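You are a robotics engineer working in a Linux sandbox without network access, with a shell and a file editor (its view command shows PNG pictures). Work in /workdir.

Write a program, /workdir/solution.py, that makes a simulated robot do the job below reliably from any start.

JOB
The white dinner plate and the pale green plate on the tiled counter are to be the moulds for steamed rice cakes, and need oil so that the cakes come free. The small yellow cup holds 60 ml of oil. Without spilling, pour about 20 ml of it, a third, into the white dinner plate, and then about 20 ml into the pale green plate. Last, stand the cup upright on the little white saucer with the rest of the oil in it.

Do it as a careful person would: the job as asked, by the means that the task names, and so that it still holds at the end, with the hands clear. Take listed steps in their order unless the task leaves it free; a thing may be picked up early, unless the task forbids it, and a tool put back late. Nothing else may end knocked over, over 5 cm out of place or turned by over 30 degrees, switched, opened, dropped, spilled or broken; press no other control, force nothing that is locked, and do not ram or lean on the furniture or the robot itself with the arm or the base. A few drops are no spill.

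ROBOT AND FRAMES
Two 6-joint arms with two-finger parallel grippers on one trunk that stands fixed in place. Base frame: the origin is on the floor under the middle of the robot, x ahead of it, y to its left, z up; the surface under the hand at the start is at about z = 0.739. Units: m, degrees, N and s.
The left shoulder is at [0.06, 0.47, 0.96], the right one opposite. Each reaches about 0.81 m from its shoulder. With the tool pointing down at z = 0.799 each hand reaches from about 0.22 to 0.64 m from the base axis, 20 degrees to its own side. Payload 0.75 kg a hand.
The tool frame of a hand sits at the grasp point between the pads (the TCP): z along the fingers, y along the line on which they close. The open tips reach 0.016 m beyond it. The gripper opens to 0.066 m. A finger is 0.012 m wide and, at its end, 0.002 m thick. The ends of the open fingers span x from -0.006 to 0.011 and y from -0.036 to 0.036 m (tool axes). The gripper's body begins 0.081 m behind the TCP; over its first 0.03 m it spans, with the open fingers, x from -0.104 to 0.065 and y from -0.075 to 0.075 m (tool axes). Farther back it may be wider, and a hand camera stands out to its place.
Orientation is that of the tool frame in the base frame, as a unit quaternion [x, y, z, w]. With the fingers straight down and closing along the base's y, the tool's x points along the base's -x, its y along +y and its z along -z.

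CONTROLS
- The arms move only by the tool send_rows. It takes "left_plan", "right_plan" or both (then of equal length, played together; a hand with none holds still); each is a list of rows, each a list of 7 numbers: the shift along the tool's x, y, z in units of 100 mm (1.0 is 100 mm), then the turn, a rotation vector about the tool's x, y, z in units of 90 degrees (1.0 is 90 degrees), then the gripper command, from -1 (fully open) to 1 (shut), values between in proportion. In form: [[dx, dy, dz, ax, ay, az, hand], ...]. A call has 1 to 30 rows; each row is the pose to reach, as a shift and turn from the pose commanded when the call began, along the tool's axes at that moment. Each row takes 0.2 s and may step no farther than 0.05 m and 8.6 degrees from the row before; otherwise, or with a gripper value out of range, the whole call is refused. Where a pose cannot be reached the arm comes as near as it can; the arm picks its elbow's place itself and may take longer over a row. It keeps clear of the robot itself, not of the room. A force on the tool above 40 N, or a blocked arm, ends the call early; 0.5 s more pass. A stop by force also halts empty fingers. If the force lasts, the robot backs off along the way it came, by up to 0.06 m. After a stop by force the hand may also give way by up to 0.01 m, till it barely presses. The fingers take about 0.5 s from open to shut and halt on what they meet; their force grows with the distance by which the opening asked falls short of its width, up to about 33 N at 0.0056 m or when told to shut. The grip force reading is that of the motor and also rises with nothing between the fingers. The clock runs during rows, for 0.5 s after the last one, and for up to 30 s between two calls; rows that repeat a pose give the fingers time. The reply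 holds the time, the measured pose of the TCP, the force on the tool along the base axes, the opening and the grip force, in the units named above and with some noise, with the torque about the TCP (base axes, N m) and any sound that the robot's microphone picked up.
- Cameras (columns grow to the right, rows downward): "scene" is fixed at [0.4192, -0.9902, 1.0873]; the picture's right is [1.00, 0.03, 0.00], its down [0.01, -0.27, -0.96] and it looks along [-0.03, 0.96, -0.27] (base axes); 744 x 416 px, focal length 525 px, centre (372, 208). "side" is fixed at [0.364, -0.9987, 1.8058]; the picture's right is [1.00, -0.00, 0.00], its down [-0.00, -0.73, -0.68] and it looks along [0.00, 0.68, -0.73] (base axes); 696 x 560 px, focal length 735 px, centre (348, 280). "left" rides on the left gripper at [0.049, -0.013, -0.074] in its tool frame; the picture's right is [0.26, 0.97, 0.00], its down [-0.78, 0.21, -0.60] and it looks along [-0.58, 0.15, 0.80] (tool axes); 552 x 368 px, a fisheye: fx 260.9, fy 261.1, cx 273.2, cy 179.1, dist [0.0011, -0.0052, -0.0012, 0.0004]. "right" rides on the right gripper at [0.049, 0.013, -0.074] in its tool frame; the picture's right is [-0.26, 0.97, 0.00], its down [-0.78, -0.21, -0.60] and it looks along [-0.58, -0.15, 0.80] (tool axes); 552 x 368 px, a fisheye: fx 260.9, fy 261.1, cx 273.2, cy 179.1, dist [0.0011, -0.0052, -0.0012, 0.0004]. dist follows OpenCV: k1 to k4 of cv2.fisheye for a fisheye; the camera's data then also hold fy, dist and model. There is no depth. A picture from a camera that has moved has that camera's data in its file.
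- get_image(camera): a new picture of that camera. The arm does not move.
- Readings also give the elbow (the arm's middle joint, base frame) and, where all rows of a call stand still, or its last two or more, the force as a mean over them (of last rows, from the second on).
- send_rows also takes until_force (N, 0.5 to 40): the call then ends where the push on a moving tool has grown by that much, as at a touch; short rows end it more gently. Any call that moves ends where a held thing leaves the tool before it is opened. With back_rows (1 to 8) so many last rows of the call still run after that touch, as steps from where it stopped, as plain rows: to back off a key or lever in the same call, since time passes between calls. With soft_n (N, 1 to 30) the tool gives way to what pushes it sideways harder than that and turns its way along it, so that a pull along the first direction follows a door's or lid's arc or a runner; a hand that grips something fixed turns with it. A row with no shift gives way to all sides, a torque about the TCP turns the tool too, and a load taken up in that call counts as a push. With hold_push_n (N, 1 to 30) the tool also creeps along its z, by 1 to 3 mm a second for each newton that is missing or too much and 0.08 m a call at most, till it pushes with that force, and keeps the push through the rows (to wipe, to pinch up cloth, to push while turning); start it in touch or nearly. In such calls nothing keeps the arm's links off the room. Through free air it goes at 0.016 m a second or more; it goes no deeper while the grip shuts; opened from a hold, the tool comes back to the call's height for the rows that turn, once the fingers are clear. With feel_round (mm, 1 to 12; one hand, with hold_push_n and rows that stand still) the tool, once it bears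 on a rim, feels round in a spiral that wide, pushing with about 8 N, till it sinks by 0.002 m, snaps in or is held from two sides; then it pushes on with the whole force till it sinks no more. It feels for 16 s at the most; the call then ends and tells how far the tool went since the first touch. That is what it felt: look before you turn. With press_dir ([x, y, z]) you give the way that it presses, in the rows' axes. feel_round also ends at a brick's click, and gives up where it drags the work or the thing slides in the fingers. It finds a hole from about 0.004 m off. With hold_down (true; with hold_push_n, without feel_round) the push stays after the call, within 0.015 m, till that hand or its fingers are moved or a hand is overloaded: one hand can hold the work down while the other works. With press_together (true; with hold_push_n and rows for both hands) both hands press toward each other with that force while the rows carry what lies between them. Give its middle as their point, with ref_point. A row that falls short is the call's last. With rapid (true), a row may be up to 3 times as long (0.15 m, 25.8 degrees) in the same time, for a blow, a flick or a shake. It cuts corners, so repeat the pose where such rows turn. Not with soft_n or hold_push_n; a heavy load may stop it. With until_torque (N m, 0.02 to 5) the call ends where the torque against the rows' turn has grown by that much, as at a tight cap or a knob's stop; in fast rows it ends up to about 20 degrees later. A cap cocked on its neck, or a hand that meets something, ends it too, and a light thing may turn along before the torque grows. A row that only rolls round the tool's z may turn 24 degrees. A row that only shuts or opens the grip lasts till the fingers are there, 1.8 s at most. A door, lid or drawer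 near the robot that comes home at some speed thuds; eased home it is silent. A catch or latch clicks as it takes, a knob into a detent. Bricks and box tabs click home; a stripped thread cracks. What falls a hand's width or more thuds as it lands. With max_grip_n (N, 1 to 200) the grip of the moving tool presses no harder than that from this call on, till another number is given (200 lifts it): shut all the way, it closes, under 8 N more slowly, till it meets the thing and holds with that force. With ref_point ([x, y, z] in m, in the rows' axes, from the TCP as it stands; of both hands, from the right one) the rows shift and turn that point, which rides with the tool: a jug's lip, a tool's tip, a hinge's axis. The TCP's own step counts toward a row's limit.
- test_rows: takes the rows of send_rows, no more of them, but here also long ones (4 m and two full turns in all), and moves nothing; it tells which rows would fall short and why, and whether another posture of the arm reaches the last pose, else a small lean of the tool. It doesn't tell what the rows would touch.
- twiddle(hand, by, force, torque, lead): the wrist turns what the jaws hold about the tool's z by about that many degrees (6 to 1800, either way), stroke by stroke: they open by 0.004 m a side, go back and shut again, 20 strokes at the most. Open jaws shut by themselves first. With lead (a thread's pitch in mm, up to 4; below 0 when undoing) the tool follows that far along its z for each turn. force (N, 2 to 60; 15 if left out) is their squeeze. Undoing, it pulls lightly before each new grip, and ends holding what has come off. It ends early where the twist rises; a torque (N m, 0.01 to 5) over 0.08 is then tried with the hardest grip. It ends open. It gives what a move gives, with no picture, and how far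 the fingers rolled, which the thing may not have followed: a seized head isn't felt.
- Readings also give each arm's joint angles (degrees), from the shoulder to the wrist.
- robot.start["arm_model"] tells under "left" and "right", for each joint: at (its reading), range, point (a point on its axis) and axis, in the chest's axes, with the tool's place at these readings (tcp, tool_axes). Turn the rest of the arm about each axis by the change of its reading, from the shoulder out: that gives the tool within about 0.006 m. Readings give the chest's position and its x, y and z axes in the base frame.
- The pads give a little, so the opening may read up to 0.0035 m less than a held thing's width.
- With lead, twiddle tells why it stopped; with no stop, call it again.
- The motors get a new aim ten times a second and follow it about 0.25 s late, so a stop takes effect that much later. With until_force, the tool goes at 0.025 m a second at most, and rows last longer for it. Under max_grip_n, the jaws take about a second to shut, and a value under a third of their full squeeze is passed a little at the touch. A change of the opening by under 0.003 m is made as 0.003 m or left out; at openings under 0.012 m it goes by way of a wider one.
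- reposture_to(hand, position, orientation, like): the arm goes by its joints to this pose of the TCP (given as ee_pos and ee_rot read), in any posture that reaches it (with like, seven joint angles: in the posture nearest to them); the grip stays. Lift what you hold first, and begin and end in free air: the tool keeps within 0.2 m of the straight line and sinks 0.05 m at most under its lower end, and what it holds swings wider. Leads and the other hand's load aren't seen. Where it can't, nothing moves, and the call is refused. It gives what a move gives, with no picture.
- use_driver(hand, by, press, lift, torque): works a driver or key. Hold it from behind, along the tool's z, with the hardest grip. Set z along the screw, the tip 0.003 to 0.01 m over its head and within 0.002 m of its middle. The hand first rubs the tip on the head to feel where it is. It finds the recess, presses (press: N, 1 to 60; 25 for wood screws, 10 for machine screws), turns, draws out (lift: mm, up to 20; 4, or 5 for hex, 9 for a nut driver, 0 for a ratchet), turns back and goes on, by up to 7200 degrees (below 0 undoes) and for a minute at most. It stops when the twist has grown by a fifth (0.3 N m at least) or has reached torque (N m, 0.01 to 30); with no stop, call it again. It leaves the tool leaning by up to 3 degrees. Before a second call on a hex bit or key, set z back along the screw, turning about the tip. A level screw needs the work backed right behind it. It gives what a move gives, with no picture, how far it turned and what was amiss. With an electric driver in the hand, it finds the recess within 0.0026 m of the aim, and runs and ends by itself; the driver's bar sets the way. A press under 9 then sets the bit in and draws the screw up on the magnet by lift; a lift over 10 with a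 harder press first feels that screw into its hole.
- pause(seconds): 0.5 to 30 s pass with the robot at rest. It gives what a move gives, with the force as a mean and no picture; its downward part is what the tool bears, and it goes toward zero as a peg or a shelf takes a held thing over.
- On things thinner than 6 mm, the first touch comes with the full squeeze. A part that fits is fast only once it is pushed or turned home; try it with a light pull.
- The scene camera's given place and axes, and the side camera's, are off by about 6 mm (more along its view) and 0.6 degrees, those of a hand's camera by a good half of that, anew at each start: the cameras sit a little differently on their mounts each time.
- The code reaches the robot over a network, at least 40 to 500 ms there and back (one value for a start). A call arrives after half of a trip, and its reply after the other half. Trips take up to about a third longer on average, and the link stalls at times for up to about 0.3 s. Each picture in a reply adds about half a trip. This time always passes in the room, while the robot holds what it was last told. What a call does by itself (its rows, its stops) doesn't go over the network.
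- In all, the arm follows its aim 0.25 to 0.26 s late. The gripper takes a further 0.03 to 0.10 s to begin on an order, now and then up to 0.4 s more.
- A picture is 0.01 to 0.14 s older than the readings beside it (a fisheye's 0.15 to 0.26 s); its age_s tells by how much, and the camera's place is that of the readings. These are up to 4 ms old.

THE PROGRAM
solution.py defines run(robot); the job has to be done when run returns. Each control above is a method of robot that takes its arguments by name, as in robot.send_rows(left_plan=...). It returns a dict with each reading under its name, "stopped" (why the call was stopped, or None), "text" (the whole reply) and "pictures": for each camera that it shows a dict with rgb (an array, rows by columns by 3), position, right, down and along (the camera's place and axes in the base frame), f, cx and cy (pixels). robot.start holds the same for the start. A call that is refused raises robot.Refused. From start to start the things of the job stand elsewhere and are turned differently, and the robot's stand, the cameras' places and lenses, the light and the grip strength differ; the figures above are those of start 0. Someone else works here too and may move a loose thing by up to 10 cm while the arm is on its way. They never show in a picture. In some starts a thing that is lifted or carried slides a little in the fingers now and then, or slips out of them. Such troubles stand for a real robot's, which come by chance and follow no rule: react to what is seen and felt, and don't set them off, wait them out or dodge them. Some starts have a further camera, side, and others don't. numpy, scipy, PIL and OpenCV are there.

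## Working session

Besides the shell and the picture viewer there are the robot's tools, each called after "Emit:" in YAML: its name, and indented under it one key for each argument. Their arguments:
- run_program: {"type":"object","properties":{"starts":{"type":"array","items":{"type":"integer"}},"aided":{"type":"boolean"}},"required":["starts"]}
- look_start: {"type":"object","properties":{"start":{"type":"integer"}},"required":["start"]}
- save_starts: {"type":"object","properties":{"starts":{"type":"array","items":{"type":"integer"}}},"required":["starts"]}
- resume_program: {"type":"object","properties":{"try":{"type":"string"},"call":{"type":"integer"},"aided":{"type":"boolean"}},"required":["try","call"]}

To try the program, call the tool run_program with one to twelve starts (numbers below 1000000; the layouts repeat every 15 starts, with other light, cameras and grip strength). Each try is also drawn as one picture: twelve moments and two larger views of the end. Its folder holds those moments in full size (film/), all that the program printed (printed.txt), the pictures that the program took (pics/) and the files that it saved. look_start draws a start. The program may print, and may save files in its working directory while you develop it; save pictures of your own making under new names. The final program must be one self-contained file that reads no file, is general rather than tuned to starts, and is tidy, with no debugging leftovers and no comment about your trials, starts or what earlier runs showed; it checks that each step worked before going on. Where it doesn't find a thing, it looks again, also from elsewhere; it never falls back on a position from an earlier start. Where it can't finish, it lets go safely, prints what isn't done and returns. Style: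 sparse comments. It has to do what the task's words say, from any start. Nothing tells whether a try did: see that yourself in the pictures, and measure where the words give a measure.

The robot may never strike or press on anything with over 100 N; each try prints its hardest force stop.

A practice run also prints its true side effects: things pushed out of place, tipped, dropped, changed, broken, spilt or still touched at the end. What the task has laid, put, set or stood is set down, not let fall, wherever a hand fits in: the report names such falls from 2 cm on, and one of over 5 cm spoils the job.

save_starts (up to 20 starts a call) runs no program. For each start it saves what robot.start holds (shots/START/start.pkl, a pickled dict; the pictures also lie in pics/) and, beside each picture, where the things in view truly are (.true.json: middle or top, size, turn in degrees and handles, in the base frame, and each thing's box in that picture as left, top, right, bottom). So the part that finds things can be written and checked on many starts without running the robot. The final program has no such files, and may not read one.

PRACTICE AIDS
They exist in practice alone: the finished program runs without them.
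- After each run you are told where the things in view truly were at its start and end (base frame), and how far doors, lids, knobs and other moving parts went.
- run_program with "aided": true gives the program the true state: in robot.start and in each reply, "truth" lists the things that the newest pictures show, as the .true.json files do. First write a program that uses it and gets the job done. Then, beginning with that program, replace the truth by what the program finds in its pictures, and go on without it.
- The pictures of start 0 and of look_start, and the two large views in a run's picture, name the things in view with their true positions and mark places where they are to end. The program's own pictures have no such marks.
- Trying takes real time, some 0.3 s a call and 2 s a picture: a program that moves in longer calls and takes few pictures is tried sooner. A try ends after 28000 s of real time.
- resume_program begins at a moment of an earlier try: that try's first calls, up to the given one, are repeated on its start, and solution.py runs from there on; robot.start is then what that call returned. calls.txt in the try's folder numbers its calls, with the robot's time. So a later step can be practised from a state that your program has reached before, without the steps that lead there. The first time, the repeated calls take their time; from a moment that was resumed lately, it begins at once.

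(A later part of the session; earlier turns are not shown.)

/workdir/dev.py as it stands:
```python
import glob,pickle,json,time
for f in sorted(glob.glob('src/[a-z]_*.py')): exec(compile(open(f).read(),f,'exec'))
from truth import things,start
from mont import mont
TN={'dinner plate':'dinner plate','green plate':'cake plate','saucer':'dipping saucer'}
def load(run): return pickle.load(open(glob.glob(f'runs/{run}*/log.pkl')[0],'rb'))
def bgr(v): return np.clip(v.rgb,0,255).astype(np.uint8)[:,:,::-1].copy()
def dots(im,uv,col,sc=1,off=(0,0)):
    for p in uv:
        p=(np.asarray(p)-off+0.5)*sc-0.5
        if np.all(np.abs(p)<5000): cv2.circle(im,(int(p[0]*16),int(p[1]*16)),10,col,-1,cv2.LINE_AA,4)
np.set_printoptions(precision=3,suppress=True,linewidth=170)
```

```bash
cd /workdir && cat -n src/i_job.py | sed -n 330,700p
```

```text
   330	        arm.aim(view)
   331	        if angle_between(view.held[1], UP) > (35 if is_shallow(arm.hold) else 6) * DEG:
   332	            arm.move(stance(arm.hold, view.held[0], arm.facing()))
   333	        if is_shallow(arm.hold):
   334	            for name in DISHES:
   335	                self.sight_dish(view, name)
   336	            self.rest(arm)
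   337	            raise Upset("the cup slid down in the fingers")
   338	        return view
   339	
   340	    def carry(self, arm, goal):
   341	        """Carry the cup to a pose in short stages, so that it drags nothing far if it slides down."""
   342	        position, axes = arm.pose()
   343	        lack = COUNTER + CUP_HEIGHT + CARRY - (position + axes @ arm.hold[0])[2]
   344	        start = position + max(lack, 0) * UP, axes
   345	        # The hand turns on the way, before it or after it, whichever suits the joints.
   346	        corners = [(at[0] + (at[1] - like[1]) @ arm.hold[0], like[1]) for at, like in ((start, goal), (goal, start))]
   347	        ways = [arm.stages(start, goal)] + [arm.stages(start, via) + arm.stages(via, goal) for via in corners]
   348	        way = min(ways, key=lambda way: min(max(arm.strain(*pose) for pose in way), 10) + 0.1 * len(way))
   349	        for pose in [start] * int(lack > 0.003) + way:
   350	            arm.move(pose, 0.03 if pose is start else None)
   351	            if arm.feels_slide():
   352	                self.watch(arm)
   353	                raise Upset("the cup slid in the fingers")
   354	
   355	    def put_aside(self, arm, goal):
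   356	        self.make_room(arm)
   357	        self.overview(self.arms[arm is self.arms[0]], DISHES)
   358	        for _ in range(3):
   359	            place, facing = self.plan_spot(arm, goal)
   360	            self.carry(arm, stance(arm.hold, place + CARRY * UP, facing))
   361	            view = self.watch(arm)
   362	            for name in DISHES:
   363	                self.sight_dish(view, name)
   364	            if self.clearance(place) > 0.036:
   365	                return self.set_down(arm, place, facing)
   366	        raise Upset("the dishes leave no room for the cup")
   367	
   368	    def set_down(self, arm, place, facing):
   369	        self.lower(arm, *stance(arm.hold, place, facing))
   370	        self.leave(arm, place[2])
   371	
   372	    def rest(self, arm):
   373	        """Stand a cup that hangs by its rim on the nearest level place, without turning the hand."""
   374	        position, axes = arm.pose()
   375	        middle = position + axes @ arm.hold[0]
   376	        shifts = (np.arange(0, 0.1, 0.005)[:, None, None] * heading(FACINGS)).reshape(-1, 3)
   377	        feet = middle - CUP_HEIGHT * axes @ arm.hold[1] + shifts
   378	        in_dish = np.any([np.linalg.norm((feet - self.chart.place(name))[:, :2], axis=1) < 0.55 * radius - 0.02
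   379	                          for name, (radius, _) in DISHES.items()], 0)
   380	        handles = feet + 0.05 * heading(arm.facing() + arm.offset)
   381	        on_counter = (self.room(feet) > -0.005) & (self.clearance(handles) > 0.008)
   382	        costs = np.linalg.norm(shifts, axis=1) + 0.003 * np.minimum(arm.strain(position + shifts, axes), 10)
   383	        best = np.argmin(costs + ~(in_dish | on_counter))
   384	        height = COUNTER + DISH_FLOOR * in_dish[best] + CUP_HEIGHT
   385	        if shifts[best].any():
   386	            for shift in (0, shifts[best]):
   387	                arm.move((position + shift + 0.006 * UP, axes), 0.05)
   388	        self.lower(arm, position + shifts[best] + (height - middle[2]) * UP, axes)
   389	        # A leaning cup would rock if let go, so the eased fingers slide down it and guide its rim over its foot.
   390	        arm.set_grip(1, max_grip_n=2)
   391	        arm.hold = self.cup_in_hand(self.look(arm), arm.hold) or arm.hold
   392	        position, axes = arm.pose()
   393	        lean = flat(axes @ arm.hold[1])
   394	        arm.move((position - CUP_HEIGHT * lean - min(np.linalg.norm(lean), 0.3) * 0.05 * UP, axes), 0.015, learn=False)
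   395	        self.leave(arm, height)
   396	
   397	    def lower(self, arm, position, axes):
   398	        """Lower the cup toward a pose till it sinks no more."""
   399	        heights = [arm.pose()[0][2] - position[2]]
   400	        for rise in np.arange(np.clip(heights[0], 0, 0.014), -0.03, -0.004):
   401	            arm.move((position + rise * UP, axes), 0.015 if heights[1:] else 0.04, learn=False)
   402	            heights.append(arm.pose()[0][2] - position[2])
   403	            # An arm that has not begun to sink may only be held by its own friction.
   404	            pressed = heights[-1] - rise > (0.004 if heights[0] - heights[-1] > 0.004 else 0.016)
   405	            if len(heights) > 3 and heights[-3] - heights[-1] < 0.003 and pressed and rise < 0:
   406	                return arm.relax()
   407	        raise Upset("the cup met nothing to stand on")
   408	
   409	    def leave(self, arm, height):
   410	        position, axes = arm.pose()
   411	        self.chart.put("cup", position + axes @ arm.hold[0])
   412	        self.chart.heights["cup"], self.handle = height, arm.facing() + arm.offset
   413	        self.let_go(arm)
   414	
   415	    def let_go(self, arm):
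   416	        """Ease the grip, open and draw back. Shut fingers may be in the cup's mouth, so they open fully only then."""
   417	        arm.hold = None
   418	        if arm.grip > 0:
   419	            arm.set_grip(1, max_grip_n=2)
   420	        arm.set_grip(-1 if arm.width > 0.043 else 0.7 - arm.width / 0.033)
   421	        if arm.pose()[0][2] < COUNTER + 0.12:
   422	            arm.move(backed_off(arm.pose(), 0.085), 0.1)
   423	        if arm.grip > -1:
   424	            arm.set_grip(-1)
   425	
   426	    def gauge(self, arm):
   427	        """The oil in the held cup, in millilitres, or None."""
   428	        readings = []
   429	        for _ in range(4):
   430	            view = self.watch(arm)
   431	            depth = oil_depth(view, view.held)
   432	            if depth is not None and oil_under(depth) < (self.oil or np.inf) + 3:
   433	                readings.append(oil_under(depth))
   434	            if len(readings) > 1 and abs(readings[-1] - readings[-2]) < 1.5:
   435	                return np.mean(readings[-2:])
   436	        return np.median(readings) if readings else None
   437	
   438	    def take_stock(self, arm):
   439	        """Gauge the oil; what has gone in the last tip is in that plate, and shows how true the tilt was."""
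   440	        left = self.gauge(arm)
   441	        if self.last_tip:
   442	            tipper, hold, plate, aim = self.last_tip
   443	            left = left or aim
   444	            if arm is tipper and angle_between(hold[1], arm.hold[1]) < 1.5 * DEG:
   445	                self.tilt_error[arm] += np.clip(tilt_leaving(aim) - tilt_leaving(left), -3 * DEG, 3 * DEG)
   446	            self.poured[plate] += self.oil - left
   447	        self.oil, self.last_tip = left or self.oil or FULL_ML, None
   448	        self.share = self.share or (PORTION_ML + self.oil / 3) / 2
   449	
   450	    def come_over(self, dish):
   451	        """Bring the cup over a dish that is seen to be there; gives the arm, its facing and the dish's middle."""
   452	        stayed = False
   453	        for _ in range(6):
   454	            arm = self.take(dish)
   455	            self.make_room(arm)
   456	            best = np.argmin(self.goal_costs(arm, arm.hold, dish) + 0.05 * (1 - np.cos(FACINGS - arm.facing())))
   457	            facing, planned = FACINGS[best], self.chart.place(dish)
   458	            self.carry(arm, pouring(arm.hold, planned, facing, 0.0) if dish in PLATES
   459	                       else stance(arm.hold, self.seat() + (CARRY - 0.005) * UP, facing))
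   460	            middle = self.sight_dish(self.watch(arm), dish)
   461	            if np.isinf(self.goal_costs(arm, arm.hold, dish)[best]):
   462	                continue
   463	            if middle is None and stayed:
   464	                return arm, facing, planned
   465	            if middle is None:
   466	                self.search([dish])
   467	                stayed = np.linalg.norm(self.chart.place(dish) - planned) < 0.015
   468	            elif np.linalg.norm(flat(middle - planned)) < 0.02:
   469	                return arm, facing, middle
   470	        raise Unfinished(f"the cup could not be brought over the {dish}")
   471	
   472	    def tip(self, arm, plate, facing, tilt):
   473	        """Tip the cup over a plate, let the oil run, and set it upright again."""
   474	        arm.move(pouring(arm.hold, plate, facing, 0.0))
   475	        onset = min(tilt_leaving(self.oil), tilt) - 3 * DEG
   476	        times = np.cumsum([0, onset / (20 * DEG), (tilt - onset) / (10 * DEG)])
   477	        tilts = np.interp(ramp(times[-1], 0.5) * times[-1], times, (0, onset, tilt))
   478	        arm.follow([pouring(arm.hold, plate, facing, angle) for angle in tilts])
   479	        arm.wait(3.0)
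   480	        arm.follow([pouring(arm.hold, plate, facing, tilt * (1 - share)) for share in ramp(tilt / (28 * DEG), 0.5)])
   481	        # The film on the cup's wall has to run back before the oil is gauged.
   482	        arm.wait(8.0)
   483	
   484	    def pour(self, plate):
   485	        for _ in range(6):
   486	            self.take_stock(self.take(plate))
   487	            owed = self.share - self.poured[plate]
   488	            if owed < 1.6:
   489	                return
   490	            aim = self.oil - owed
   491	            if aim < 5:
   492	                raise Unfinished("too little oil is left in the cup")
   493	            arm, facing, _ = self.come_over(plate)
   494	            self.last_tip = arm, arm.hold, plate, aim
   495	            self.tip(arm, self.chart.place(plate), facing, tilt_leaving(aim) + self.tilt_error[arm])
   496	        raise Unfinished(f"too little oil ran into the {plate}")
   497	
   498	    def stand_on_saucer(self):
   499	        arm, facing, middle = self.come_over("saucer")
   500	        # The handle reaches over the saucer's rim, so the cup stands a little off the middle.
   501	        self.set_down(arm, flat(middle) + self.seat()[2] * UP - 0.008 * heading(facing + arm.offset), facing)
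   502	        for _ in range(3):
   503	            view = self.look(arm)
   504	            place = self.sight_cup(view)
   505	            self.sight_dish(view, "saucer")
   506	            if place is not None and np.linalg.norm(flat(place - self.chart.place("saucer"))) < 0.028:
   507	                return
   508	            arm.move(backed_off(arm.pose(), 0.02))
   509	        raise Upset("the cup does not stand on the saucer")
   510	
   511	    def regain(self):
   512	        """After a mishap, bring the hands to where a step can begin."""
   513	        for arm in self.arms:
   514	            position, axes = arm.pose()
   515	            if arm.hold is not None:
   516	                place = position + axes @ arm.hold[0]
   517	                arm.move(stance(arm.hold, flat(place) + max(place[2], COUNTER + CUP_HEIGHT + CARRY) * UP, arm.facing()))
   518	                self.watch(arm)
   519	            elif not arm.parked:
   520	                if arm.grip > 0:
   521	                    self.chart.put("cup", position)
   522	                    self.handle = None
   523	                self.let_go(arm)
   524	
   525	    def persist(self, step, *arguments):
   526	        for attempt in range(8):
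   527	            try:
   528	                if attempt:
   529	                    self.regain()
   530	                return step(*arguments)
   531	            except Upset as upset:
   532	                trouble = upset
   533	        raise Unfinished(str(trouble))
   534	
   535	    def withdraw(self):
   536	        """Leave the cup standing and take both hands away."""
   537	        self.regain()
   538	        if self.holder():
   539	            try:
   540	                self.put_aside(self.holder(), None)
   541	            except Unfinished:
   542	                self.rest(self.holder())
   543	        for arm in self.arms:
   544	            self.park(arm)
   545	
   546	
   547	def run(robot):
   548	    job = Job(robot)
   549	    steps = [("finding the things", job.survey), ("oil in the dinner plate", job.pour, "dinner plate"),
   550	             ("oil in the green plate", job.pour, "green plate"), ("the cup on the saucer", job.stand_on_saucer)]
   551	    try:
   552	        while steps:
   553	            job.persist(*steps[0][1:])
   554	            steps.pop(0)
   555	    except Exception as trouble:
   556	        print(f"Not done: {', '.join(step[0] for step in steps)}. Reason: {trouble}.")
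   557	    try:
   558	        job.persist(job.withdraw)
   559	    except Exception as trouble:
   560	        print(f"The hands could not be taken clear: {trouble}.")
```

```bash
cd /workdir && cat -n src/f_arm.py
```

```text
     1	
     2	
     3	LIMITS = np.array([[-170, 170], [12, 160], [22, 155], [-165, 165], [14, 120], [-165, 165]]) * DEG
     4	EASE = np.array([10, 10, 25, 30, 16, 30]) * DEG
     5	ROW_TIME = 0.2
     6	# How far each joint trails its command when it moves backward and forward.
     7	LAG = np.array([[-0.15, -0.5, -0.4, -0.3, -0.4, -0.2], [0.15, 1.25, 0.4, 0.3, 0.2, 0.2]]) * DEG
     8	
     9	
    10	class Unfinished(Exception):
    11	    """The job cannot be carried on."""
    12	
    13	
    14	class Upset(Exception):
    15	    """A step went wrong and has to be begun again."""
    16	
    17	
    18	def hold_at(lean):
    19	    """The cup's pose in the tool frame for a grasp that leans toward the camera's side."""
    20	    axis = np.array([-np.sin(lean), 0.0, -np.cos(lean)])
    21	    return PINCH + (GRASP_DEPTH - 0.007 * abs(axis[0])) * axis, axis
    22	
    23	
    24	def stance(hold, place, facing, tilt=0.0):
    25	    """Tool poses with the held cup's rim at place, the tool's x along facing, and the cup tipped away from it."""
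    26	    middle, axis = hold
    27	    side = unit(np.cross(axis, [1.0, 0.0, 0.0]))
    28	    tilt = np.asarray(tilt)[..., None]
    29	    top, level = np.broadcast_arrays(UP * np.cos(tilt) - heading(facing) * np.sin(tilt), heading(facing + np.pi / 2))
    30	    axes = np.stack([np.cross(level, top), level, top], -1) @ np.array([np.cross(side, axis), side, axis])
    31	    return place - axes @ middle, axes
    32	
    33	
    34	def backed_off(pose, height):
    35	    """A pose drawn back along the fingers till it is so much higher."""
    36	    position, axes = pose
    37	    return position + axes[:, 2] * height / min(axes[2, 2], -0.7), axes
    38	
    39	
    40	def ramp(seconds, ease):
    41	    """Shares of a way for each row, with a gentle start and end."""
    42	    total = seconds + ease if seconds > ease else 2 * np.sqrt(seconds * ease)
    43	    count = max(int(np.ceil(total / ROW_TIME)), 2)
    44	    time = (np.arange(count) + 0.5) * ROW_TIME
    45	    speed = np.minimum(np.minimum(time, time[::-1]), ease)
    46	    return np.cumsum(speed) / speed.sum()
    47	
    48	
    49	class Arm:
    50	    """One arm with its camera. Its poses are corrected by errors: six joint offsets, the camera's shift and turn."""
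    51	
    52	    def __init__(self, robot, side, errors):
    53	        self.robot, self.side, self.errors = robot, side, errors
    54	        self.linkage = Linkage(robot.start["arm_model"][side], np.array(robot.start["chest position"]))
    55	        self.snug_width = np.inf
    56	        self.read(robot.start)
    57	        self.command = self.q.copy()
    58	        self.grip = -1.0
    59	        self.hold = self.offset = None
    60	        self.parked = False
    61	        self.learnt_lag = np.zeros((2, 6))
    62	        view = View(robot.start["pictures"][side])
    63	        position, axes = self.linkage.pose(self.q)
    64	        self.gain = view.gain
    65	        self.mount = axes.T @ (view.position - position), axes.T @ view.axes
    66	
    67	    def read(self, reply):
    68	        axes = Rotation.from_quat(reply[self.side + "_ee_rot"]).as_matrix()
    69	        self.q = self.linkage.joints(np.array(reply[self.side + "_ee_pos"]), axes)
    70	        self.width = reply[self.side + "_grip_width"]
    71	        self.snug_width = min(self.snug_width, self.width)
    72	
    73	    def pose(self):
    74	        return self.linkage.pose(self.q + self.errors[:6])
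    75	
    76	    def facing(self):
    77	        return bearing(self.pose()[1][:, 1]) + np.pi / 2
    78	
    79	    def joints(self, position, axes):
    80	        return self.linkage.joints(position, axes) - self.errors[:6]
    81	
    82	    def look(self, picture=None):
    83	        view = View(picture or self.robot.get_image(camera=self.side)["pictures"][self.side], self.gain)
    84	        axes = view.axes @ self.mount[1].T
    85	        view.arm, view.q = self, self.linkage.joints(view.position - axes @ self.mount[0], axes)
    86	        self.aim(view)
    87	        return view
    88	
    89	    def aim(self, view):
    90	        """Set a view's camera by the errors as now known."""
    91	        view.tool = position, axes = self.linkage.pose(view.q + self.errors[:6])
    92	        view.position = position + axes @ (self.mount[0] + self.errors[6:9])
    93	        view.axes = axes @ turn(self.errors[9:12]) @ self.mount[1]
    94	        if self.hold is not None:
    95	            view.held = position + axes @ self.hold[0], axes @ self.hold[1]
    96	
    97	    def strain(self, position, axes):
    98	        """A cost that grows near the joints' limits and is infinite beyond them."""
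    99	        q = self.joints(position, axes)
   100	        room = np.minimum(q - LIMITS[:, 0], LIMITS[:, 1] - q) / EASE
   101	        return np.where(room.min(-1) > 0, np.sum(np.clip(1 - room, 0, 1) ** 2, -1), np.inf)
   102	
   103	    def effort(self, hold, place, facing):
   104	        """The strain of standing the cup at a place and lifting it there."""
   105	        return np.maximum(*(self.strain(*stance(hold, place + rise * UP, facing)) for rise in (0, CARRY)))
   106	
   107	    def inward(self, place):
   108	        return bearing(place - self.linkage.shoulder) + np.pi
   109	
   110	    def within_reach(self, position, axes):
   111	        wrist = position - self.linkage.hand * axes[:, 2] - self.linkage.shoulder
   112	        most = np.sqrt((self.linkage.upper + self.linkage.fore - 0.004) ** 2 - wrist[2] ** 2)
   113	        return position - unit(flat(wrist)) * max(np.linalg.norm(wrist[:2]) - most, 0), axes
   114	
   115	    def send(self, path, **options):
   116	        """Play joint commands as rows."""
   117	        position, axes = self.linkage.pose(self.command)
   118	        rows = []
   119	        for q in path:
   120	            goal = self.linkage.pose(q)
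   121	            rows.append([*(axes.T @ (goal[0] - position) * 10), *(rotvec_of(axes.T @ goal[1]) * 2 / np.pi), self.grip])
   122	        reply = self.robot.send_rows(**{self.side + "_plan": np.array(rows).tolist()}, **options)
   123	        self.read(reply)
   124	        self.command = path[-1]
   125	        trouble = reply["stopped"] or next((key for key in reply if "out of reach" in key), None)
   126	        if trouble:
   127	            self.command = self.q.copy()
   128	        self.check_hold()
   129	        if trouble:
   130	            raise Upset(f"the {self.side} arm was stopped ({trouble})")
   131	
   132	    def check_hold(self):
   133	        if self.hold is not None and self.width < 0.043:
   134	            self.hold = None
   135	            raise Upset("the cup slipped out of the fingers")
   136	
   137	    def feels_slide(self):
   138	        """The cup is wider toward its rim, so the fingers part when it slides down."""
   139	        return self.width > self.snug_width + 0.0007
   140	
   141	    def wait(self, seconds):
   142	        self.read(self.robot.pause(seconds=seconds))
   143	        self.check_hold()
   144	
   145	    def lag(self, q):
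   146	        """The shoulder trails more when it lifts a long reach or the cup."""
   147	        reach = self.linkage.upper * np.cos(q[1]) + self.linkage.fore * np.cos(q[1] - q[2])
   148	        lag = LAG + self.learnt_lag
   149	        lag[1, 1] += (3.3 * (reach - 0.5) + 1.5 * reach * (self.hold is not None)) * DEG
   150	        return lag
   151	
   152	    def relax(self):
   153	        """Stop pressing on what the hand has met."""
   154	        self.send(np.linspace(self.command, self.q + LAG.mean(0), 3)[1:])
   155	
   156	    def follow(self, poses, learn=True):
   157	        """Go through poses, leading each joint by its lag."""
   158	        path = np.array([self.joints(*self.within_reach(*pose)) for pose in poses])
   159	        lead, last, commands = self.command - self.q, self.q, [self.command]
   160	        run = np.zeros(6)
   161	        for q in path:
   162	            step = np.where(np.abs(q - last) > 0.3 * DEG / len(path), q - last, 0)
   163	            run = np.where(run * step < 0, step, run + step)
   164	            wanted = np.select([run < 0, run > 0], self.lag(q), lead)
   165	            lead, last = lead + np.clip(wanted - lead, -1.0 * DEG, 1.0 * DEG), q
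   166	            commands += self.steps(commands[-1], q + lead)
   167	        for first in range(1, len(commands), 30):
   168	            self.send(commands[first:first + 30])
   169	        if learn:
   170	            change = np.clip(self.command - self.q - self.lag(self.q), -0.6 * DEG, 0.6 * DEG)
   171	            self.learnt_lag += 0.5 * change * np.array([run < -0.4 * DEG, run > 0.4 * DEG])
   172	
   173	    def steps(self, start, end):
   174	        """Joint commands from start to end, none of them too far for one row."""
   175	        (here, axes), (there, goal) = self.linkage.pose(start), self.linkage.pose(end)
   176	        size = max(np.linalg.norm(there - here) / 0.048, np.linalg.norm(rotvec_of(axes.T @ goal)) / (8.4 * DEG),
   177	                   np.abs(end - start).max() / (14 * DEG))
   178	        return list(np.linspace(start, end, int(size) + 2)[1:])
   179	
   180	    def route(self, start, end, pivot):
   181	        """A way between two poses on which the pivot goes straight and the wrist does not wind up."""
   182	        points = [position + axes @ pivot for position, axes in (start, end)]
   183	        facings = [self.inward(position) + wrap(bearing(axes[:, 1]) + np.pi / 2 - self.inward(position))
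   184	                   for position, axes in (start, end)]
   185	        first, last = (turn(-facing * UP) @ pose[1] for facing, pose in zip(facings, (start, end)))
   186	        tip = rotvec_of(first.T @ last)
   187	
   188	        def pose(share):
   189	            axes = turn(np.interp(share, (0, 1), facings) * UP) @ first @ turn(share * tip)
   190	            return points[0] + share * (points[1] - points[0]) - axes @ pivot, axes
   191	
   192	        return pose, np.hypot(facings[1] - facings[0], np.linalg.norm(tip))
   193	
   194	    def stages(self, start, end):
   195	        pose, angle = self.route(start, end, self.hold[0])
   196	        count = int(max(np.linalg.norm(end[0] - start[0]) / 0.04, angle / (45 * DEG))) + 1
   197	        return [pose((stage + 1) / count) for stage in range(count)]
   198	
   199	    def move(self, goal, speed=None, spin=38 * DEG, learn=True):
   200	        self.parked = False
   201	        loaded = self.hold is not None
   202	        speed = speed or (0.11 if loaded else 0.2)
   203	        ease = 0.8 if loaded else 0.5
   204	        start = self.pose()
   205	        pose, angle = self.route(start, goal, self.hold[0] if loaded else np.zeros(3))
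   206	        seconds = max(np.linalg.norm(goal[0] - start[0]) / speed, angle / spin)
   207	        legs = int(seconds / (28 * ROW_TIME - ease)) + 1
   208	        for leg in range(legs):
   209	            self.follow([pose((leg + share) / legs) for share in ramp(seconds / legs, ease)], learn)
   210	
   211	    def settle(self, goal, tolerance, speed=None):
   212	        """Move, and make up for what the joints' friction has left."""
   213	        self.move(goal, speed)
   214	        for _ in range(3):
   215	            if np.linalg.norm(self.pose()[0] - self.within_reach(*goal)[0]) < tolerance:
   216	                break
   217	            self.move(goal, 0.05)
   218	
   219	    def creep(self, goal):
   220	        """Go the last millimetres along the fingers, giving the soft joints time to come to rest."""
   221	        for _ in range(4):
   222	            position, axes = self.pose()
   223	            short = (goal - position) @ axes[:, 2]
   224	            if short < 0.001:
   225	                break
   226	            position, axes = self.linkage.pose(self.command)
   227	            self.send([self.linkage.joints(position + 0.85 * short * axes[:, 2], axes)] * 6)
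   228	
   229	    def set_grip(self, grip, **options):
   230	        self.grip = grip
   231	        self.send([self.command] * 3, **options)
```

```bash
cd /workdir && cp -r src src_old8 && cat devlog.py && cat t75.py && cat fake.py && cat tr.sh && cat ed.py && ls runs | tail -15
```

```text
# ---- development logging ----
import pickle, time as _time, traceback as _tb, sys as _sys
_LOG, _OUT, _S = [], [], {"truth": {}, "n": 0, "calls": 0, "t": 0, "pic": {}}
_TN = {'dinner plate': 'dinner plate', 'green plate': 'cake plate', 'saucer': 'dipping saucer', 'cup': 'small cup'}
def _r(a, k=1000, d=1): return str(np.round(np.asarray(a, float) * k, d).tolist()).replace(',', '')
def _say(*a): _OUT.append(f"{_S['calls']:3d} {_S['t']:6.1f} " + ' '.join(str(x) for x in a))
def _true(name):
    t = _S["truth"].get(_TN[name])
    if t is None: return None
    return np.array(t['centre']) + .0275 * UP - .019 * heading(t['yaw'] * DEG) if name == 'cup' else np.array([*t['centre'][:2], COUNTER + DISHES[name][1]])
class _Robot:
    def __init__(s, r):
        s.r = r; s.start = r.start; s.Refused = r.Refused; s.note(r.start)
    def note(s, r):
        for t in r.get('truth', []): _S["truth"][t['name']] = t
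        _S['t'] = r.get('t', _S['t'])
    def __getattr__(s, name):
        def call(**kw):
            t = _time.time(); r = getattr(s.r, name)(**kw); _S['calls'] += 1; s.note(r)
            if name == 'get_image': _S['n'] += 1
            _LOG.append(dict(kind='call', name=name, call=_S['calls'], kw=kw, real=_time.time() - t,
                             reply={k: v for k, v in r.items() if k not in ('pictures', 'text')}))
            odd = {k: v for k, v in r.items() if v is not None and not k.startswith(('left_', 'right_', 'chest', 'truth', 'text', 'pictures', 'taken', 'left joints', 'right joints')) and k != 't'}
            if odd: _say('!!', name, str(odd)[:400])
            return r
        return call
def _wrap(cls, name, after=None, before=None):
    f = getattr(cls, name) if cls else globals()[name]
    def g(*a, **k):
        if before: before(*a, **k)
        try: r = f(*a, **k)
        except (Upset, Unfinished) as e:
            if not getattr(e, 'told', 0): e.told = 1; _say('EXC', name, repr(e))
            raise
        if after: after(r, *a, **k)
        return r
    setattr(cls, name, g) if cls else globals().__setitem__(name, g)
def _follow(r, arm, poses, learn=True):
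    p, R = arm.pose(); g = arm.within_reach(*poses[-1])
    _say(f'  move {arm.side} n={len(poses)} to', _r(g[0], d=0), 'err', _r(p - g[0]), _r(rotvec_of(R @ g[1].T), 1 / DEG), 'q', _r(arm.q, 1 / DEG, 0), 'lead', _r(arm.command - arm.q, 1 / DEG), 'w', arm.width)
    _LOG.append(dict(kind='move', call=_S['calls'], side=arm.side, path=np.array([arm.joints(*arm.within_reach(*x)) for x in poses]), q=arm.q.copy(), command=arm.command.copy(), loaded=arm.hold is not None, learn=learn))
_wrap(Arm, 'follow', _follow)
def _look(view, arm, picture=None):
    view.n = 0 if picture else _S['n']
    t = _S['truth'].get('small cup')
    _say(f'pic {view.n} {arm.side}', _sys._getframe(3).f_code.co_name, t and (t['centre'], t['yaw'], t.get('tilt')))
    _LOG.append(dict(kind='look', n=view.n, call=_S['calls'], side=arm.side, q=view.q, errors=arm.errors.copy(), mount=arm.mount, gain=arm.gain, hold=arm.hold, truth=dict(_S['truth']),
                     places={n: _S['job'].chart.place(n) for n in _S['job'].chart.known} if 'job' in _S else {}))
_wrap(Arm, 'look', _look)
def _point(r, chart, view, name, point, doubt):
    doubt = np.sqrt(np.trace(doubt)) * 1e3
    t = _true(name)
    _say(f'    {name} seen', _r(point, d=0), 'REJECTED' if r is None else _r(r, d=0), '' if t is None else f'raw err {_r(point - t, d=0)} err {_r((point if r is None else r) - t, d=0)} map {_r((chart.place(name) - t)[:2], d=0)}', f'sd {doubt:.1f}', 'dq', _r(view.arm.errors[:6], 1 / DEG))
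def _before_point(chart, view, name, point, doubt):
    _LOG.append(dict(kind='point', n=view.n, side=view.arm.side, q=view.q, name=name, local=(point - view.position) @ view.axes, doubt=doubt, true=_true(name), loaded=view.arm.hold is not None))
_wrap(Chart, 'enter_point', _point, _before_point)
_wrap(Chart, 'enter_up', lambda r, chart, view, up, doubt: _say('    up', _r(up[:2], 1 / DEG), r, 'dq', _r(view.arm.errors[:6], 1 / DEG)),
      lambda chart, view, up, doubt: _LOG.append(dict(kind='up', n=view.n, side=view.arm.side, q=view.q, local=up @ view.axes, loaded=view.arm.hold is not None)))
_wrap(Chart, 'enter_fingertips', lambda r, chart, view: _say('    tips', r, _r(view.arm.errors[6:9])))
_wrap(Chart, 'put', lambda r, chart, name, place: _say('    put', name, _r(place, d=0)))
_wrap(Job, 'cup_in_hand', lambda r, job, view, hold: _say('    in hand', r and (_r(r[0]), _r(r[1][:2], 1 / DEG)), 'guess', _r(hold[0]), _r(hold[1][:2], 1 / DEG)))
_wrap(None, 'oil_depth', lambda r, view, cup: _say('    level', r and f"{oil_under(r):.1f}"))
_wrap(Job, 'sight_cup', lambda r, job, view: _say('    cup', r is not None, 'handle', job.handle is not None and round(wrap(job.handle) / DEG)))
_wrap(Job, 'plan_grasp', lambda r, job, goal: _say('PLAN grasp', goal, r[0].side, 'lean', round(lean_of(r[1]) / DEG), 'facing', round(wrap(r[2]) / DEG), 'handle', job.handle is not None and round(wrap(job.handle) / DEG)))
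_wrap(Job, 'plan_spot', lambda r, job, arm, goal: _say('PLAN spot', goal, _r(r[0], d=0), round(r[1] / DEG), 'front', _r(counter_front(job.overviews[:6]), d=0)))
_wrap(Job, 'tip', None, lambda job, arm, plate, facing, tilt: _say('TIP', arm.side, f'facing {facing / DEG:.0f} tilt {tilt / DEG:.1f} oil {job.oil:.1f} err {job.tilt_error[arm] / DEG:.1f}'))
_wrap(Job, 'pour', lambda r, job, plate: _say('POURED', job.poured, job.oil))
_wrap(Job, 'take_stock', lambda r, job, arm: _say('STOCK', f'oil {job.oil:.1f}', {k: round(float(v), 1) for k, v in job.poured.items()}))
_wrap(Job, 'search', None, lambda job, names: _say('SEARCH', names))
_wrap(Job, 'set_down', None, lambda job, arm, place, facing: _say('SET DOWN', _r(place, d=0)))
_wrap(Job, 'rest', None, lambda job, arm: _say('REST'))
_wrap(Job, 'close_on', None, lambda job, arm, hold, place, facing: _say('CLOSE ON', _r(place, d=0)))
_wrap(Job, 'come_over'); _wrap(Job, 'persist'); _wrap(Job, 'take')
_wrap(Job, '__init__', lambda r, job, robot: _S.__setitem__('job', job))
_run = run
def run(robot):
    t = _time.time()
    try: _run(_Robot(robot))
    except Exception: _say(_tb.format_exc()); print(_tb.format_exc()[-600:])
    finally:
        _say('END', f'real {_time.time() - t:.0f}')
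        job = _S['job']
        print('poured', {k: round(float(v), 1) for k, v in job.poured.items()}, 'left', job.oil and round(float(job.oil), 1), f"t {_S['t']} real {_time.time() - t:.0f}", [l[11:90] for l in _OUT if 'EXC' in l or 'SEARCH' in l or '!!' in l][:5])
        open('trace.txt', 'w').write('\n'.join(_OUT) + '\n'); pickle.dump(_LOG, open('log.pkl', 'wb'))
import sys,glob,re,numpy as np
D=[]
for d in sorted(x for g in sys.argv[1:] for x in glob.glob(f'runs/{g}_*')):
    L=open(d+'/trace.txt').read().split('\n'); first=False; n=0
    for l in L:
        if 'PLAN grasp' in l: lean=float(re.search(r'lean (\S+)',l).group(1))
        if 'CLOSE ON' in l: n=0
        if ' pic ' in l: mode=l.split()[5]
        if 'move' in l: mv=l
        if 'in hand' in l and 'None' not in l:
            a=[np.array(x.split(),float) for x in re.findall(r'\[([^\]]*)\]',l)]
            dep=lambda m,ax:(m-[4,0,10])@np.array([*np.radians(ax),-np.sqrt(1-np.sum(np.radians(ax)**2))])
            if mode=='close_on': first=True; n+=1
            elif mode=='watch' and first:
                first=False; want=28-7*abs(np.sin(np.radians(lean))); ax=np.array([*np.radians(a[1]),-np.sqrt(1-np.sum(np.radians(a[1])**2))])
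                off=(a[0]-[4,0,10]-dep(a[0],a[1])*ax)[0]
                D.append((lean,n,dep(a[2],a[3])-want,dep(a[0],a[1])-want,off,float(re.findall(r'err \[([^\]]*)\]',mv)[0].split()[2])))
D=np.array(D); D=D[np.abs(D[:,2]-D[:,3])<6]
for m in (D[:,0]<=16,D[:,0]>16): print(m.sum(),'lean,n,depth err grip,lifted,off,lift err',D[m].mean(0).round(1),D[m].std(0).round(1),D[m].min(0).round(1),D[m].max(0).round(1))
"""Kinematic dry run of the planner: perception replaced by the truth."""
import sys,io,contextlib,os
from dev import *
import dev
G=vars(dev)
class Fake:
    class Refused(Exception): pass
    def __init__(s,i,jitter=None):
        s.start=start(i); th=things(i); s.t=0; s.rows=0; s.calls=0
        s.pos={n:np.array([*th[m]['centre'][:2],0.]) for n,m in {**TN,'cup':'small cup'}.items()}
        s.handle=th['small cup']['yaw']*DEG; s.front=0.35 if i==6 else 0.30
        s.pos['cup']-=.019*heading(s.handle)
        if jitter is not None: jitter(s)
        s.K={h:Linkage(s.start['arm_model'][h],np.array([0,0,.96])) for h in('left','right')}
        s.P={h:(np.array(s.start[h+'_ee_pos']),Rotation.from_quat(s.start[h+'_ee_rot']).as_matrix()) for h in s.K}
        s.w={h:.066 for h in s.K}; s.minbend=99; s.maxjump=0; s.viol=[]
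    def reply(s):
        r={'stopped':None}
        for h,(p,R) in s.P.items():
            p=p.copy(); arm=[a for a in s.job.arms if a.side==h][0]
            if arm.hold is not None: p[2]+=max(0.794-(p+R@arm.hold[0])[2],0)
            r.update({h+'_ee_pos':p,h+'_ee_rot':Rotation.from_matrix(R).as_quat(),h+'_grip_width':s.w[h]})
        return r
    def pause(s,seconds): s.t+=seconds; return s.reply()
    def send_rows(s,**kw):
        s.calls+=1
        for h in s.K:
            rows=kw.get(h+'_plan')
            if not rows: continue
            assert len(rows)<=30
            p0,R0=s.P[h]
            for r in rows:
                p,R=p0+R0@np.array(r[:3])/10,R0@turn(np.array(r[3:6])*np.pi/2)
                assert np.linalg.norm(p-s.P[h][0])<=.05 and np.linalg.norm(rotvec_of(R.T@s.P[h][1]))<=8.6*DEG
                q=s.K[h].joints(p,R)/DEG; s.minbend=min(s.minbend,q[4]); s.maxjump=max(s.maxjump,np.abs(q-s.K[h].joints(*s.P[h])/DEG).max())
                if q[1]<9 or q[2]<3 or q[2]>166 or abs(q[3])>174 or abs(q[5])>174 or q[4]>126: s.viol.append(np.round(q))
                s.P[h]=p,R; s.w[h]=.066 if r[6]<0 else .049
            s.t+=.5+.2*len(rows); s.rows+=len(rows)
        return s.reply()
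def dry(i,jitter=None):
    R=Fake(i,jitter); out=[]
    class J(Job):
        def __init__(s,robot):
            super().__init__(robot); R.job=s; s.true_oil=60.
            G['LAG']*=0; Arm.lag=lambda s,q:np.zeros((2,6))
        def look(s,arm,picture=None):
            class V: pass
            v=V(); v.arm=arm; v.q=arm.q; arm.aim(v); return v
        def sight_dish(s,view,name): s.chart.put(name,R.pos[name]); return s.chart.place(name)
        def sight_cup(s,view):
            if 'cup' not in s.chart.known: s.chart.put('cup',R.pos['cup']); s.handle=R.handle
            return s.chart.place('cup')
        def cup_in_hand(s,view,hold): return hold
        def gauge(s,arm): return s.true_oil
        def tip(s,arm,plate,facing,tilt):
            super().tip(arm,plate,facing,tilt); s.true_oil-=20; out.append(f'pour({arm.side[0]} f{facing/DEG:.0f} c{s.goal_costs(arm,arm.hold,PLATES[int(s.true_oil<30)]).min():.1f})')
        def close_on(s,arm,hold,place,facing):
            out.append(f'grasp({arm.side[0]} l{lean_of(hold)/DEG:.0f} o{wrap(s.handle-facing)/DEG:.0f} c{arm.effort(hold,place,facing):.1f})'); super().close_on(arm,hold,place,facing)
        def set_down(s,arm,place,facing):
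            out.append(f'set({place[0]:.3f},{place[1]:.3f} c{arm.effort(arm.hold,place,facing):.1f})'); super().set_down(arm,place,facing)
    G['counter_front']=lambda v:R.front
    old=G['Job']; G['Job']=J; f=io.StringIO(); t=time.time()
    try:
        with contextlib.redirect_stdout(f): run(R)
    finally: G['Job']=old
    return R,f"{' '.join(out)} | rows {R.rows} calls {R.calls} bend {R.minbend:.0f} jump {R.maxjump:.0f} cpu {time.time()-t:.1f} {R.viol[:1] or ''} {f.getvalue().strip()}"
if __name__=='__main__':
    for i in range(15): print(i,dry(i)[1])
#!/bin/bash
# tr.sh run start from to : compact trace
awk -v a=$3 -v b=$4 '$1>=a && $1<=b' runs/$1_start$2/trace.txt | grep -v '    up \|tips' | sed 's/\.0\b//g; s/  */ /g; s/np.float64//g' | cut -c1-${5:-170}
def sub(f,a,b):
    f='/workdir/src/'+f if '/' not in f else f
    s=open(f).read(); assert s.count(a)==1,(f,s.count(a),a); open(f,'w').write(s.replace(a,b,1))
028_start99
029_start111
029_start112
029_start113
029_start114
029_start115
029_start116
029_start117
029_start118
029_start119
029_start120
029_start121
029_start122
030_start116
031_start116
```

```bash
cd /workdir && cat src/g_chart.py src/h_oil.py src/d_cup.py
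```

```text
ARM_SPREAD = np.array([1.2 * DEG, 1.2 * DEG, 1.5 * DEG, 2.5 * DEG, 2.5 * DEG, 2.5 * DEG, 0.0025, 0.002, 0.003,
                       0.35 * DEG, 0.35 * DEG, 0.35 * DEG])
ARM_DRIFT = np.array([0.05, 0.08, 0.08, 0.15, 0.15, 0.15, 0, 0, 0, 0, 0, 0]) * DEG
THINGS = [*DISHES, "cup"]


class Chart:
    """A Kalman filter over the errors of both arms and the places of the things."""

    def __init__(self):
        self.state = np.zeros(24 + 2 * len(THINGS))
        self.cover = np.diag(np.concatenate([ARM_SPREAD, ARM_SPREAD, np.ones(2 * len(THINGS))]) ** 2)
        self.slots = {"left": np.arange(12), "right": np.arange(12, 24)}
        self.slots.update({name: 24 + 2 * number + np.arange(2) for number, name in enumerate(THINGS)})
        self.heights = {name: COUNTER + height for name, (_, height) in DISHES.items()}
        self.heights["cup"] = COUNTER + CUP_HEIGHT
        self.known = set()

    def errors(self, side):
        return self.state[self.slots[side][0]:][:12]

    def place(self, name):
        return np.append(self.state[self.slots[name]], self.heights[name])

    def put(self, name, place):
        slot = self.slots[name]
        self.state[slot] = place[:2]
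        self.cover[slot] = self.cover[:, slot] = 0
        self.cover[slot, slot] = 0.1 ** 2
        self.known.add(name)

    def drift(self, side):
        self.cover[self.slots[side], self.slots[side]] += ARM_DRIFT ** 2

    def slope(self, view, point):
        """How a point seen in this view moves with the state."""
        _, axes, places, hinges = view.arm.linkage.chain(view.q + view.arm.errors[:6])
        slope = np.zeros((3, len(self.state)))
        slope[:, self.slots[view.arm.side]] = np.vstack(
            [np.cross(hinges, point - places), axes.T, np.cross(axes.T, point - view.position)]).T
        return slope

    def update(self, view, slope, error, noise, gate=3.5):
        spread = np.linalg.inv(slope @ self.cover @ slope.T + noise)
        if error @ spread @ error > gate ** 2:
            return False
        gain = self.cover @ slope.T @ spread
        self.state -= gain @ error
        self.cover -= gain @ slope @ self.cover
        view.arm.aim(view)
        return True

    def enter_point(self, view, name, point, cover):
        """Take in a thing seen at point, with that covariance. Gives the point as then corrected."""
        ray = point - view.position
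        local = ray @ view.axes
        noise = cover + np.eye(3) * (0.002 ** 2 + 0.006 ** 2 * (ray @ ray)) + 0.01 ** 2 * np.outer(ray, ray)
        slope = self.slope(view, point)
        slope[[0, 1], self.slots[name]] = -1
        if abs(point[2] - self.heights[name]) > 0.005 + 3 * np.sqrt((slope @ self.cover @ slope.T + noise)[2, 2]):
            return None
        if name not in self.known or not self.update(view, slope, point - self.place(name), noise):
            self.put(name, point)
            self.update(view, slope, point - self.place(name), noise)
        return view.position + view.axes @ local

    def enter_up(self, view, up, doubt):
        slope = self.slope(view, view.position + up) - self.slope(view, view.position)
        return self.update(view, slope[:2], up[:2], np.eye(2) * doubt ** 2)

    def enter_fingertips(self, view):
        """Correct the camera's mount by the open fingertips; tells whether both were seen."""
        tips = [view.tool[0] + view.tool[1] @ (FINGERTIP * (1, sign, 1)) for sign in (-1, 1)]
        seen = [find_fingertip(view, tip, view.tool[1] @ (1, -sign, 1)) for tip, sign in zip(tips, (-1, 1))]
        if any(point is None for point in seen):
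            return False
        across = [swing(UP, unit(tip - view.position)).T[:2] for tip in tips]
        slope = np.vstack([rows @ self.slope(view, tip) for rows, tip in zip(across, tips)])
        slope[:, self.slots[view.arm.side][:6]] = 0
        error = np.concatenate([rows @ (point - tip) for rows, point, tip in zip(across, seen, tips)])
        return self.update(view, slope, error, np.eye(4) * 0.0005 ** 2)


def find_fingertip(view, tip, way):
    """The dark corner near tip that points that way."""
    ray = unit(tip - view.position)
    way = unit(way - (way @ ray) * ray)
    span = np.arange(-0.009, 0.009, 0.0002)
    points = tip + span[:, None, None] * way + span[None, :, None] * np.cross(ray, way)
    labels = ndimage.label(view.sample(view.grey, view.project(points)) < 0.42 * view.white)[0]
    rows, columns = np.nonzero(labels == np.argmax(np.bincount(labels[0], minlength=2)[1:]) + 1)
    if len(rows) < 100 or rows.max() > len(span) - 6:
        return None
    end, wedge = rows >= rows.max() - 2, rows == rows.max() - 8
    if np.ptp(columns[end]) > 11 or not 10 < wedge.sum() < 26:
        return None
    return points[rows[end], columns[end]].mean(0)


def counter_front(views):
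    """The x at which the bare counter most often ends toward the robot."""
    votes = np.linspace(0, 1, 43)
    for view in views:
        points, uv = view.plan((0.34, 0), (0.12, 0.25), 0.004, COUNTER)
        red, green, blue = np.moveaxis(view.sample(view.logs, uv), -1, 0)
        bare = (view.sample(view.grey, uv) > 0.5 * view.white) & (np.hypot(green - red, green - blue) < 0.07)
        inland = ndimage.minimum_filter1d(bare, 9, 0, origin=-4)
        ends = inland & (np.cumsum(inland, 0) == 1) & np.roll(view.inside(uv), 2, 0)
        votes = votes + ends[2:45].sum(1)
    return points[2 + ndimage.gaussian_filter1d(np.float32(votes), 2.5).argmax(), 0, 0]


def oil_under(depth, tilt=0.0):
    """Millilitres in the cup under a surface that crosses its axis this far below the rim."""
    depths = (np.arange(200) + 0.5) * INNER_DEPTH / 200
    radii = RIM[2, 0] - TAPER * depths
    cut = np.clip((depth - depths) / max(np.tan(tilt), 0.02) / radii, -1, 1)
    return 1e6 * INNER_DEPTH * np.mean(radii ** 2 * (np.arccos(cut) - cut * np.sqrt(1 - cut ** 2)))


def tilt_leaving(millilitres):
    """The tilt at which the cup keeps so much."""
    tilts = np.arange(5, 80) * DEG
    kept = np.array([oil_under(RIM[1, 0] * np.tan(tilt) - LIP_BEAD / np.cos(tilt), tilt) for tilt in tilts])
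    return np.interp(-millilitres, -kept, tilts)


def pouring(hold, plate, facing, tilt):
    """Tool poses with the cup's lip and foot over the plate's middle, as low as the cup and the hand allow."""
    lip = plate - 0.012 * heading(facing) + (CUP_HEIGHT * np.cos(tilt) + 0.008) * UP
    position, axes = stance(hold, lip + RIM[0, 0] * (heading(facing) * np.cos(tilt) + UP * np.sin(tilt)), facing, tilt)
    lowest = (position + axes @ HOUSING)[..., 2:]
    return position + np.maximum(plate[2] + 0.012 - lowest, 0) * UP, axes

def yellow_places(view):
    """Rough places of the cup's rim, from the yellow patches over the counter that are about its size."""
    labels = ndimage.label(cv2.morphologyEx(np.uint8(view.yellow > 0.6), cv2.MORPH_CLOSE, np.ones((3, 3))))[0]
    points, uv = view.plan((0.5, 0.0), (0.26, 0.55), 0.003, COUNTER + 0.6 * CUP_HEIGHT)
    shown = view.sample(np.float32(labels), np.round(uv)) * view.inside(uv)
    found = []
    for label in np.unique(shown)[1:]:
        place = points[shown == label].mean(0)
        size = np.sum(labels == label) * (np.linalg.norm(place - view.position) / view.focal[0] / 0.055) ** 2
        if 0.2 < size < 2.5:
            found.append((size, place + 0.4 * CUP_HEIGHT * UP))
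    return [place for _, place in sorted(found, key=lambda item: -item[0])]


def cup_layers(view):
    """Brightness and yellowness, both free of the exposure."""
    return view.logs @ np.float32([[1 / 3, 1 / 3, 1 / 3], [0.75, 0.75, -1.5]]).T


def cup_outline(view, pose):
    """Points on the rim's outer and inner edge, the foot and the two sides, and their outward directions."""
    middle, axis = pose
    eye = np.cross(np.cross(axis, view.position - middle), axis)
    share = min(RIM[0, 0] / np.linalg.norm(eye), 1)
    sides = np.repeat(share * unit(eye) + np.outer((1, -1), np.cross(axis, unit(eye))) * np.sqrt(1 - share ** 2), 12, 0)
    depths = np.tile(np.linspace(0.003, 0.046, 12), 2)[:, None]
    parts = [silhouette(view, pose, RIM, 60, 1), silhouette(view, pose, RIM, 60, -1),
             silhouette(view, (middle - CUP_HEIGHT * axis, axis), FOOT, 60),
             (middle - depths * axis + (RIM[0, 0] - TAPER * (depths + RIM[0, 1])) * sides, sides)]
    return tuple(map(np.concatenate, zip(*parts)))


def edge_kinds(view, pose):
    """What each point of the outline is: the rim against the room, the body, the near lip, or a faint edge."""
    nearness = ring(pose, 60) @ (view.position - pose[0])
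    near = nearness > RIM[0, 0]
    return np.concatenate([np.where(near, "faint", "rim"), np.where(nearness > 0.1 * nearness.max(), "lip", "faint"),
                           np.where(near, "body", "hidden"), np.full(24, "body" if near.any() else "hidden")])


def fit_cup(view, pose):
    """Fit the cup's outline from a near guess; gives its middle, its axis and how well they fit."""
    kinds, layers = edge_kinds(view, pose), cup_layers(view)
    rim, lip, body = ((kinds == kind)[:, None] for kind in ("rim", "lip", "body"))
    inner = (np.arange(len(kinds)) // 60 == 1)[:, None]
    pixels = 0.001 * view.focal[0] / np.linalg.norm(pose[0] - view.position)
    spread = np.array([0.01, 0.01, 0.01, 3 * DEG, 3 * DEG])

    def fit(change, used, windows):
        def edge_strength(uv, along):
            profile = sum(view.sample(layers, uv + along[:, None] * s) for s in (-1, 0, 1)) / 3
            light, yellow = np.moveaxis(-ndimage.gaussian_filter1d(profile, 2, 1, order=1, mode="nearest") * 4, -1, 0)
            strength = np.hypot(np.where(inner, np.maximum(light, 0), light),
                                np.maximum(yellow, 0) * np.where(rim | lip | body, 1, 0.3)) ** 0.7
            within, beyond = (ndimage.shift(profile[..., 1], (0, by), order=0, mode="nearest") for by in (7, -9))
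            strength *= np.where(rim | body, np.clip((0.95 - beyond) / 0.35, 0, 1), 1)
            strength *= np.where(rim, np.clip((within - beyond) / 0.3, 0, 1), 1)
            return strength, np.all(view.inside(uv), 1) & used

        return fit_outline(view, pose, lambda p: cup_outline(view, p), edge_strength, windows, spread, 0.06, change)

    clear = (rim | lip | body)[:, 0]
    rough = fit(np.zeros(5), clear, (2 + 2 * pixels, 2 + pixels, 2 + 0.5 * pixels, 2))[0]
    change, cover, seen, error, height = fit(rough, kinds != "hidden", (2, 1.5, 1.25))
    middle, axis = posed(pose, change)
    good = error < 0.6 + 0.15 * pixels
    return {"middle": middle, "axis": axis, "cover": cover, "seen": np.mean(seen[clear]),
            "fits": np.sum(good & clear) / max(np.sum(seen & clear), 1),
            "score": np.sum(np.sqrt(height) * np.exp(-(error / (0.5 + 0.1 * pixels)) ** 2))}


def is_cup(cup):
    return cup is not None and cup["seen"] > 0.6 and cup["fits"] > 0.5


def track_cup(view, poses, reach):
    """Find the cup within reach of one of these poses."""
    distance = np.linalg.norm(poses[0][0] - view.position)
    step = max(reach / 8, 0.0012)
    blur = max(0.55 * step * view.focal[0] / distance, 1.0)
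    light, yellow = np.moveaxis(cup_layers(view), -1, 0)
    layers = cv2.GaussianBlur(np.dstack([np.clip(yellow, 0, 1), 0.5 * yellow + light]), (0, 0), blur)
    span = np.arange(-reach, reach + 1e-6, step)
    shifts = np.stack(np.meshgrid(span[::2], span, span, indexing="ij"), -1)
    shifts = shifts[..., ::-1] @ swing(UP, unit(poses[0][0] - view.position)).T
    guesses = []
    for pose in poses:
        kinds = edge_kinds(view, pose)
        used = np.flatnonzero(np.isin(kinds, ("rim", "lip", "body")))[::2]
        points, outward = (part[used] for part in cup_outline(view, pose))
        moved, gap = points + shifts.reshape(-1, 1, 3), outward * blur * distance / view.focal[0]
        inner, outer = view.project(moved - gap), view.project(moved + gap)
        fall = np.tanh((view.sample(layers, inner) - view.sample(layers, outer)) / 0.4)
        score = np.sum(np.where(kinds[used] == "lip", fall[..., 1], fall[..., 0]) * view.inside(outer), 1)
        score = score.reshape(shifts.shape[:3])
        guesses += [(score[spot], (pose[0] + shifts[spot], pose[1])) for spot in peaks(score, 3, 3)]
    found = [fit_cup(view, pose) for _, pose in sorted(guesses, key=lambda guess: -guess[0])[:3]]
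    return max(found, key=lambda cup: cup["score"], default=None)


def oil_depth(view, pose):
    """Fit a nearly level plane to the oil's edge on the far wall; gives its depth under the rim, or None."""
    middle, axis = pose
    far = unit(np.cross(np.cross(axis, middle - view.position), axis))
    side = np.cross(axis, far)
    angles = np.arange(-100, 100.1, 2) * DEG
    outward = np.cos(angles)[:, None] * far + np.sin(angles)[:, None] * side
    step = 0.0002
    depths = np.arange(0.0015, 0.047, step)
    wall = middle + outward[:, None] * (RIM[2, 0] - TAPER * depths[:, None]) - depths[:, None] * axis
    ray = view.position - wall
    passing = wall + ray * ((depths - 0.0008) / (ray @ axis))[..., None] - middle
    visible = np.linalg.norm(np.cross(passing, axis), axis=-1) < RIM[2, 0] - np.minimum(0.001, 0.1 * depths)
    visible &= -np.sum(unit(ray) * outward[:, None], -1) > 0.2
    # The oil's edge is less yellow and less red than the wall, also where a film of oil clings to it.
    layers = view.sample(view.logs @ np.float32([[0.45, 0.45, -0.9], [2.5, -1.0, 0.0]]).T, view.project(wall))
    fall = -ndimage.gaussian_filter(layers, (1, 2.5, 0), (0, 1, 0), mode="nearest")
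    fall = np.linalg.norm(np.maximum(fall, 0), axis=-1)
    fall = np.sqrt(np.clip(fall / 0.04, 0, 1.5)) * visible * (fall == ndimage.maximum_filter1d(fall, 7, 1))
    yellow = layers[..., 0] / max(np.percentile(layers[:, 4, 0], 75), 0.1)
    above = np.mean(np.cumsum(yellow, 1), 0) / np.arange(1, len(depths) + 1)
    below = ndimage.shift(yellow, (0, -6), order=0, mode="nearest")
    fall *= np.clip(5 * above - 2, 0, 1) * np.clip(4 - 5 * below, 0, 1)

    basis = np.column_stack([np.ones_like(angles), np.cos(angles), np.sin(angles)])
    level = np.array([0.0, far[2], side[2]]) * RIM[2, 0]
    slants = level[1:] + np.stack(np.meshgrid(*[np.arange(-0.003, 0.0031, 0.0004)] * 2), -1).reshape(-1, 2)
    rows = np.arange(len(depths))[:, None, None] + np.int32(np.round(slants @ basis[:, 1:].T / step))
    ridges = np.pad(ndimage.gaussian_filter1d(fall, 1.5, 1), ((0, 0), (1, 1)))
    votes = ridges[np.arange(len(angles)), np.clip(rows + 1, 0, len(depths) + 1)].sum(-1)
    row, slant = np.unravel_index(votes.argmax(), votes.shape)
    plane = np.array([depths[row], *slants[slant]])
    prior = np.diag([0.0, 20.0, 3.0])
    for window in (0.0006, 0.0005, 0.0004):
        near = fall * np.exp(-0.5 * ((depths - (basis @ plane)[:, None]) / window) ** 2)
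        weight, edge = np.minimum(near.max(1), 1) ** 2, depths[near.argmax(1)]
        if weight.sum() < 15:
            return None
        plane = np.linalg.solve(basis.T @ (basis * weight[:, None]) + prior, basis.T @ (weight * edge) + prior @ level)
    return plane[0]


def handle_votes(view, cup):
    """For each 3 degrees of bearing, how well a handle on that side agrees with the picture."""
    pose = cup["middle"], cup["axis"]
    outward = ring(pose, 120)
    free = (1 - cup_mask(view, pose)) * ((view.grey > 0.3 * view.white) | (view.yellow > 0.3))
    uv = view.project(pose[0] + outward[:, None] * HANDLE[:, :1] + HANDLE[:, 1:] * pose[1])
    votes = np.sum((view.sample(view.yellow, uv) - 0.4) * view.sample(free, uv) * view.inside(uv), 1)
    return ndimage.gaussian_filter1d(votes, 1.5, mode="wrap"), outward
```

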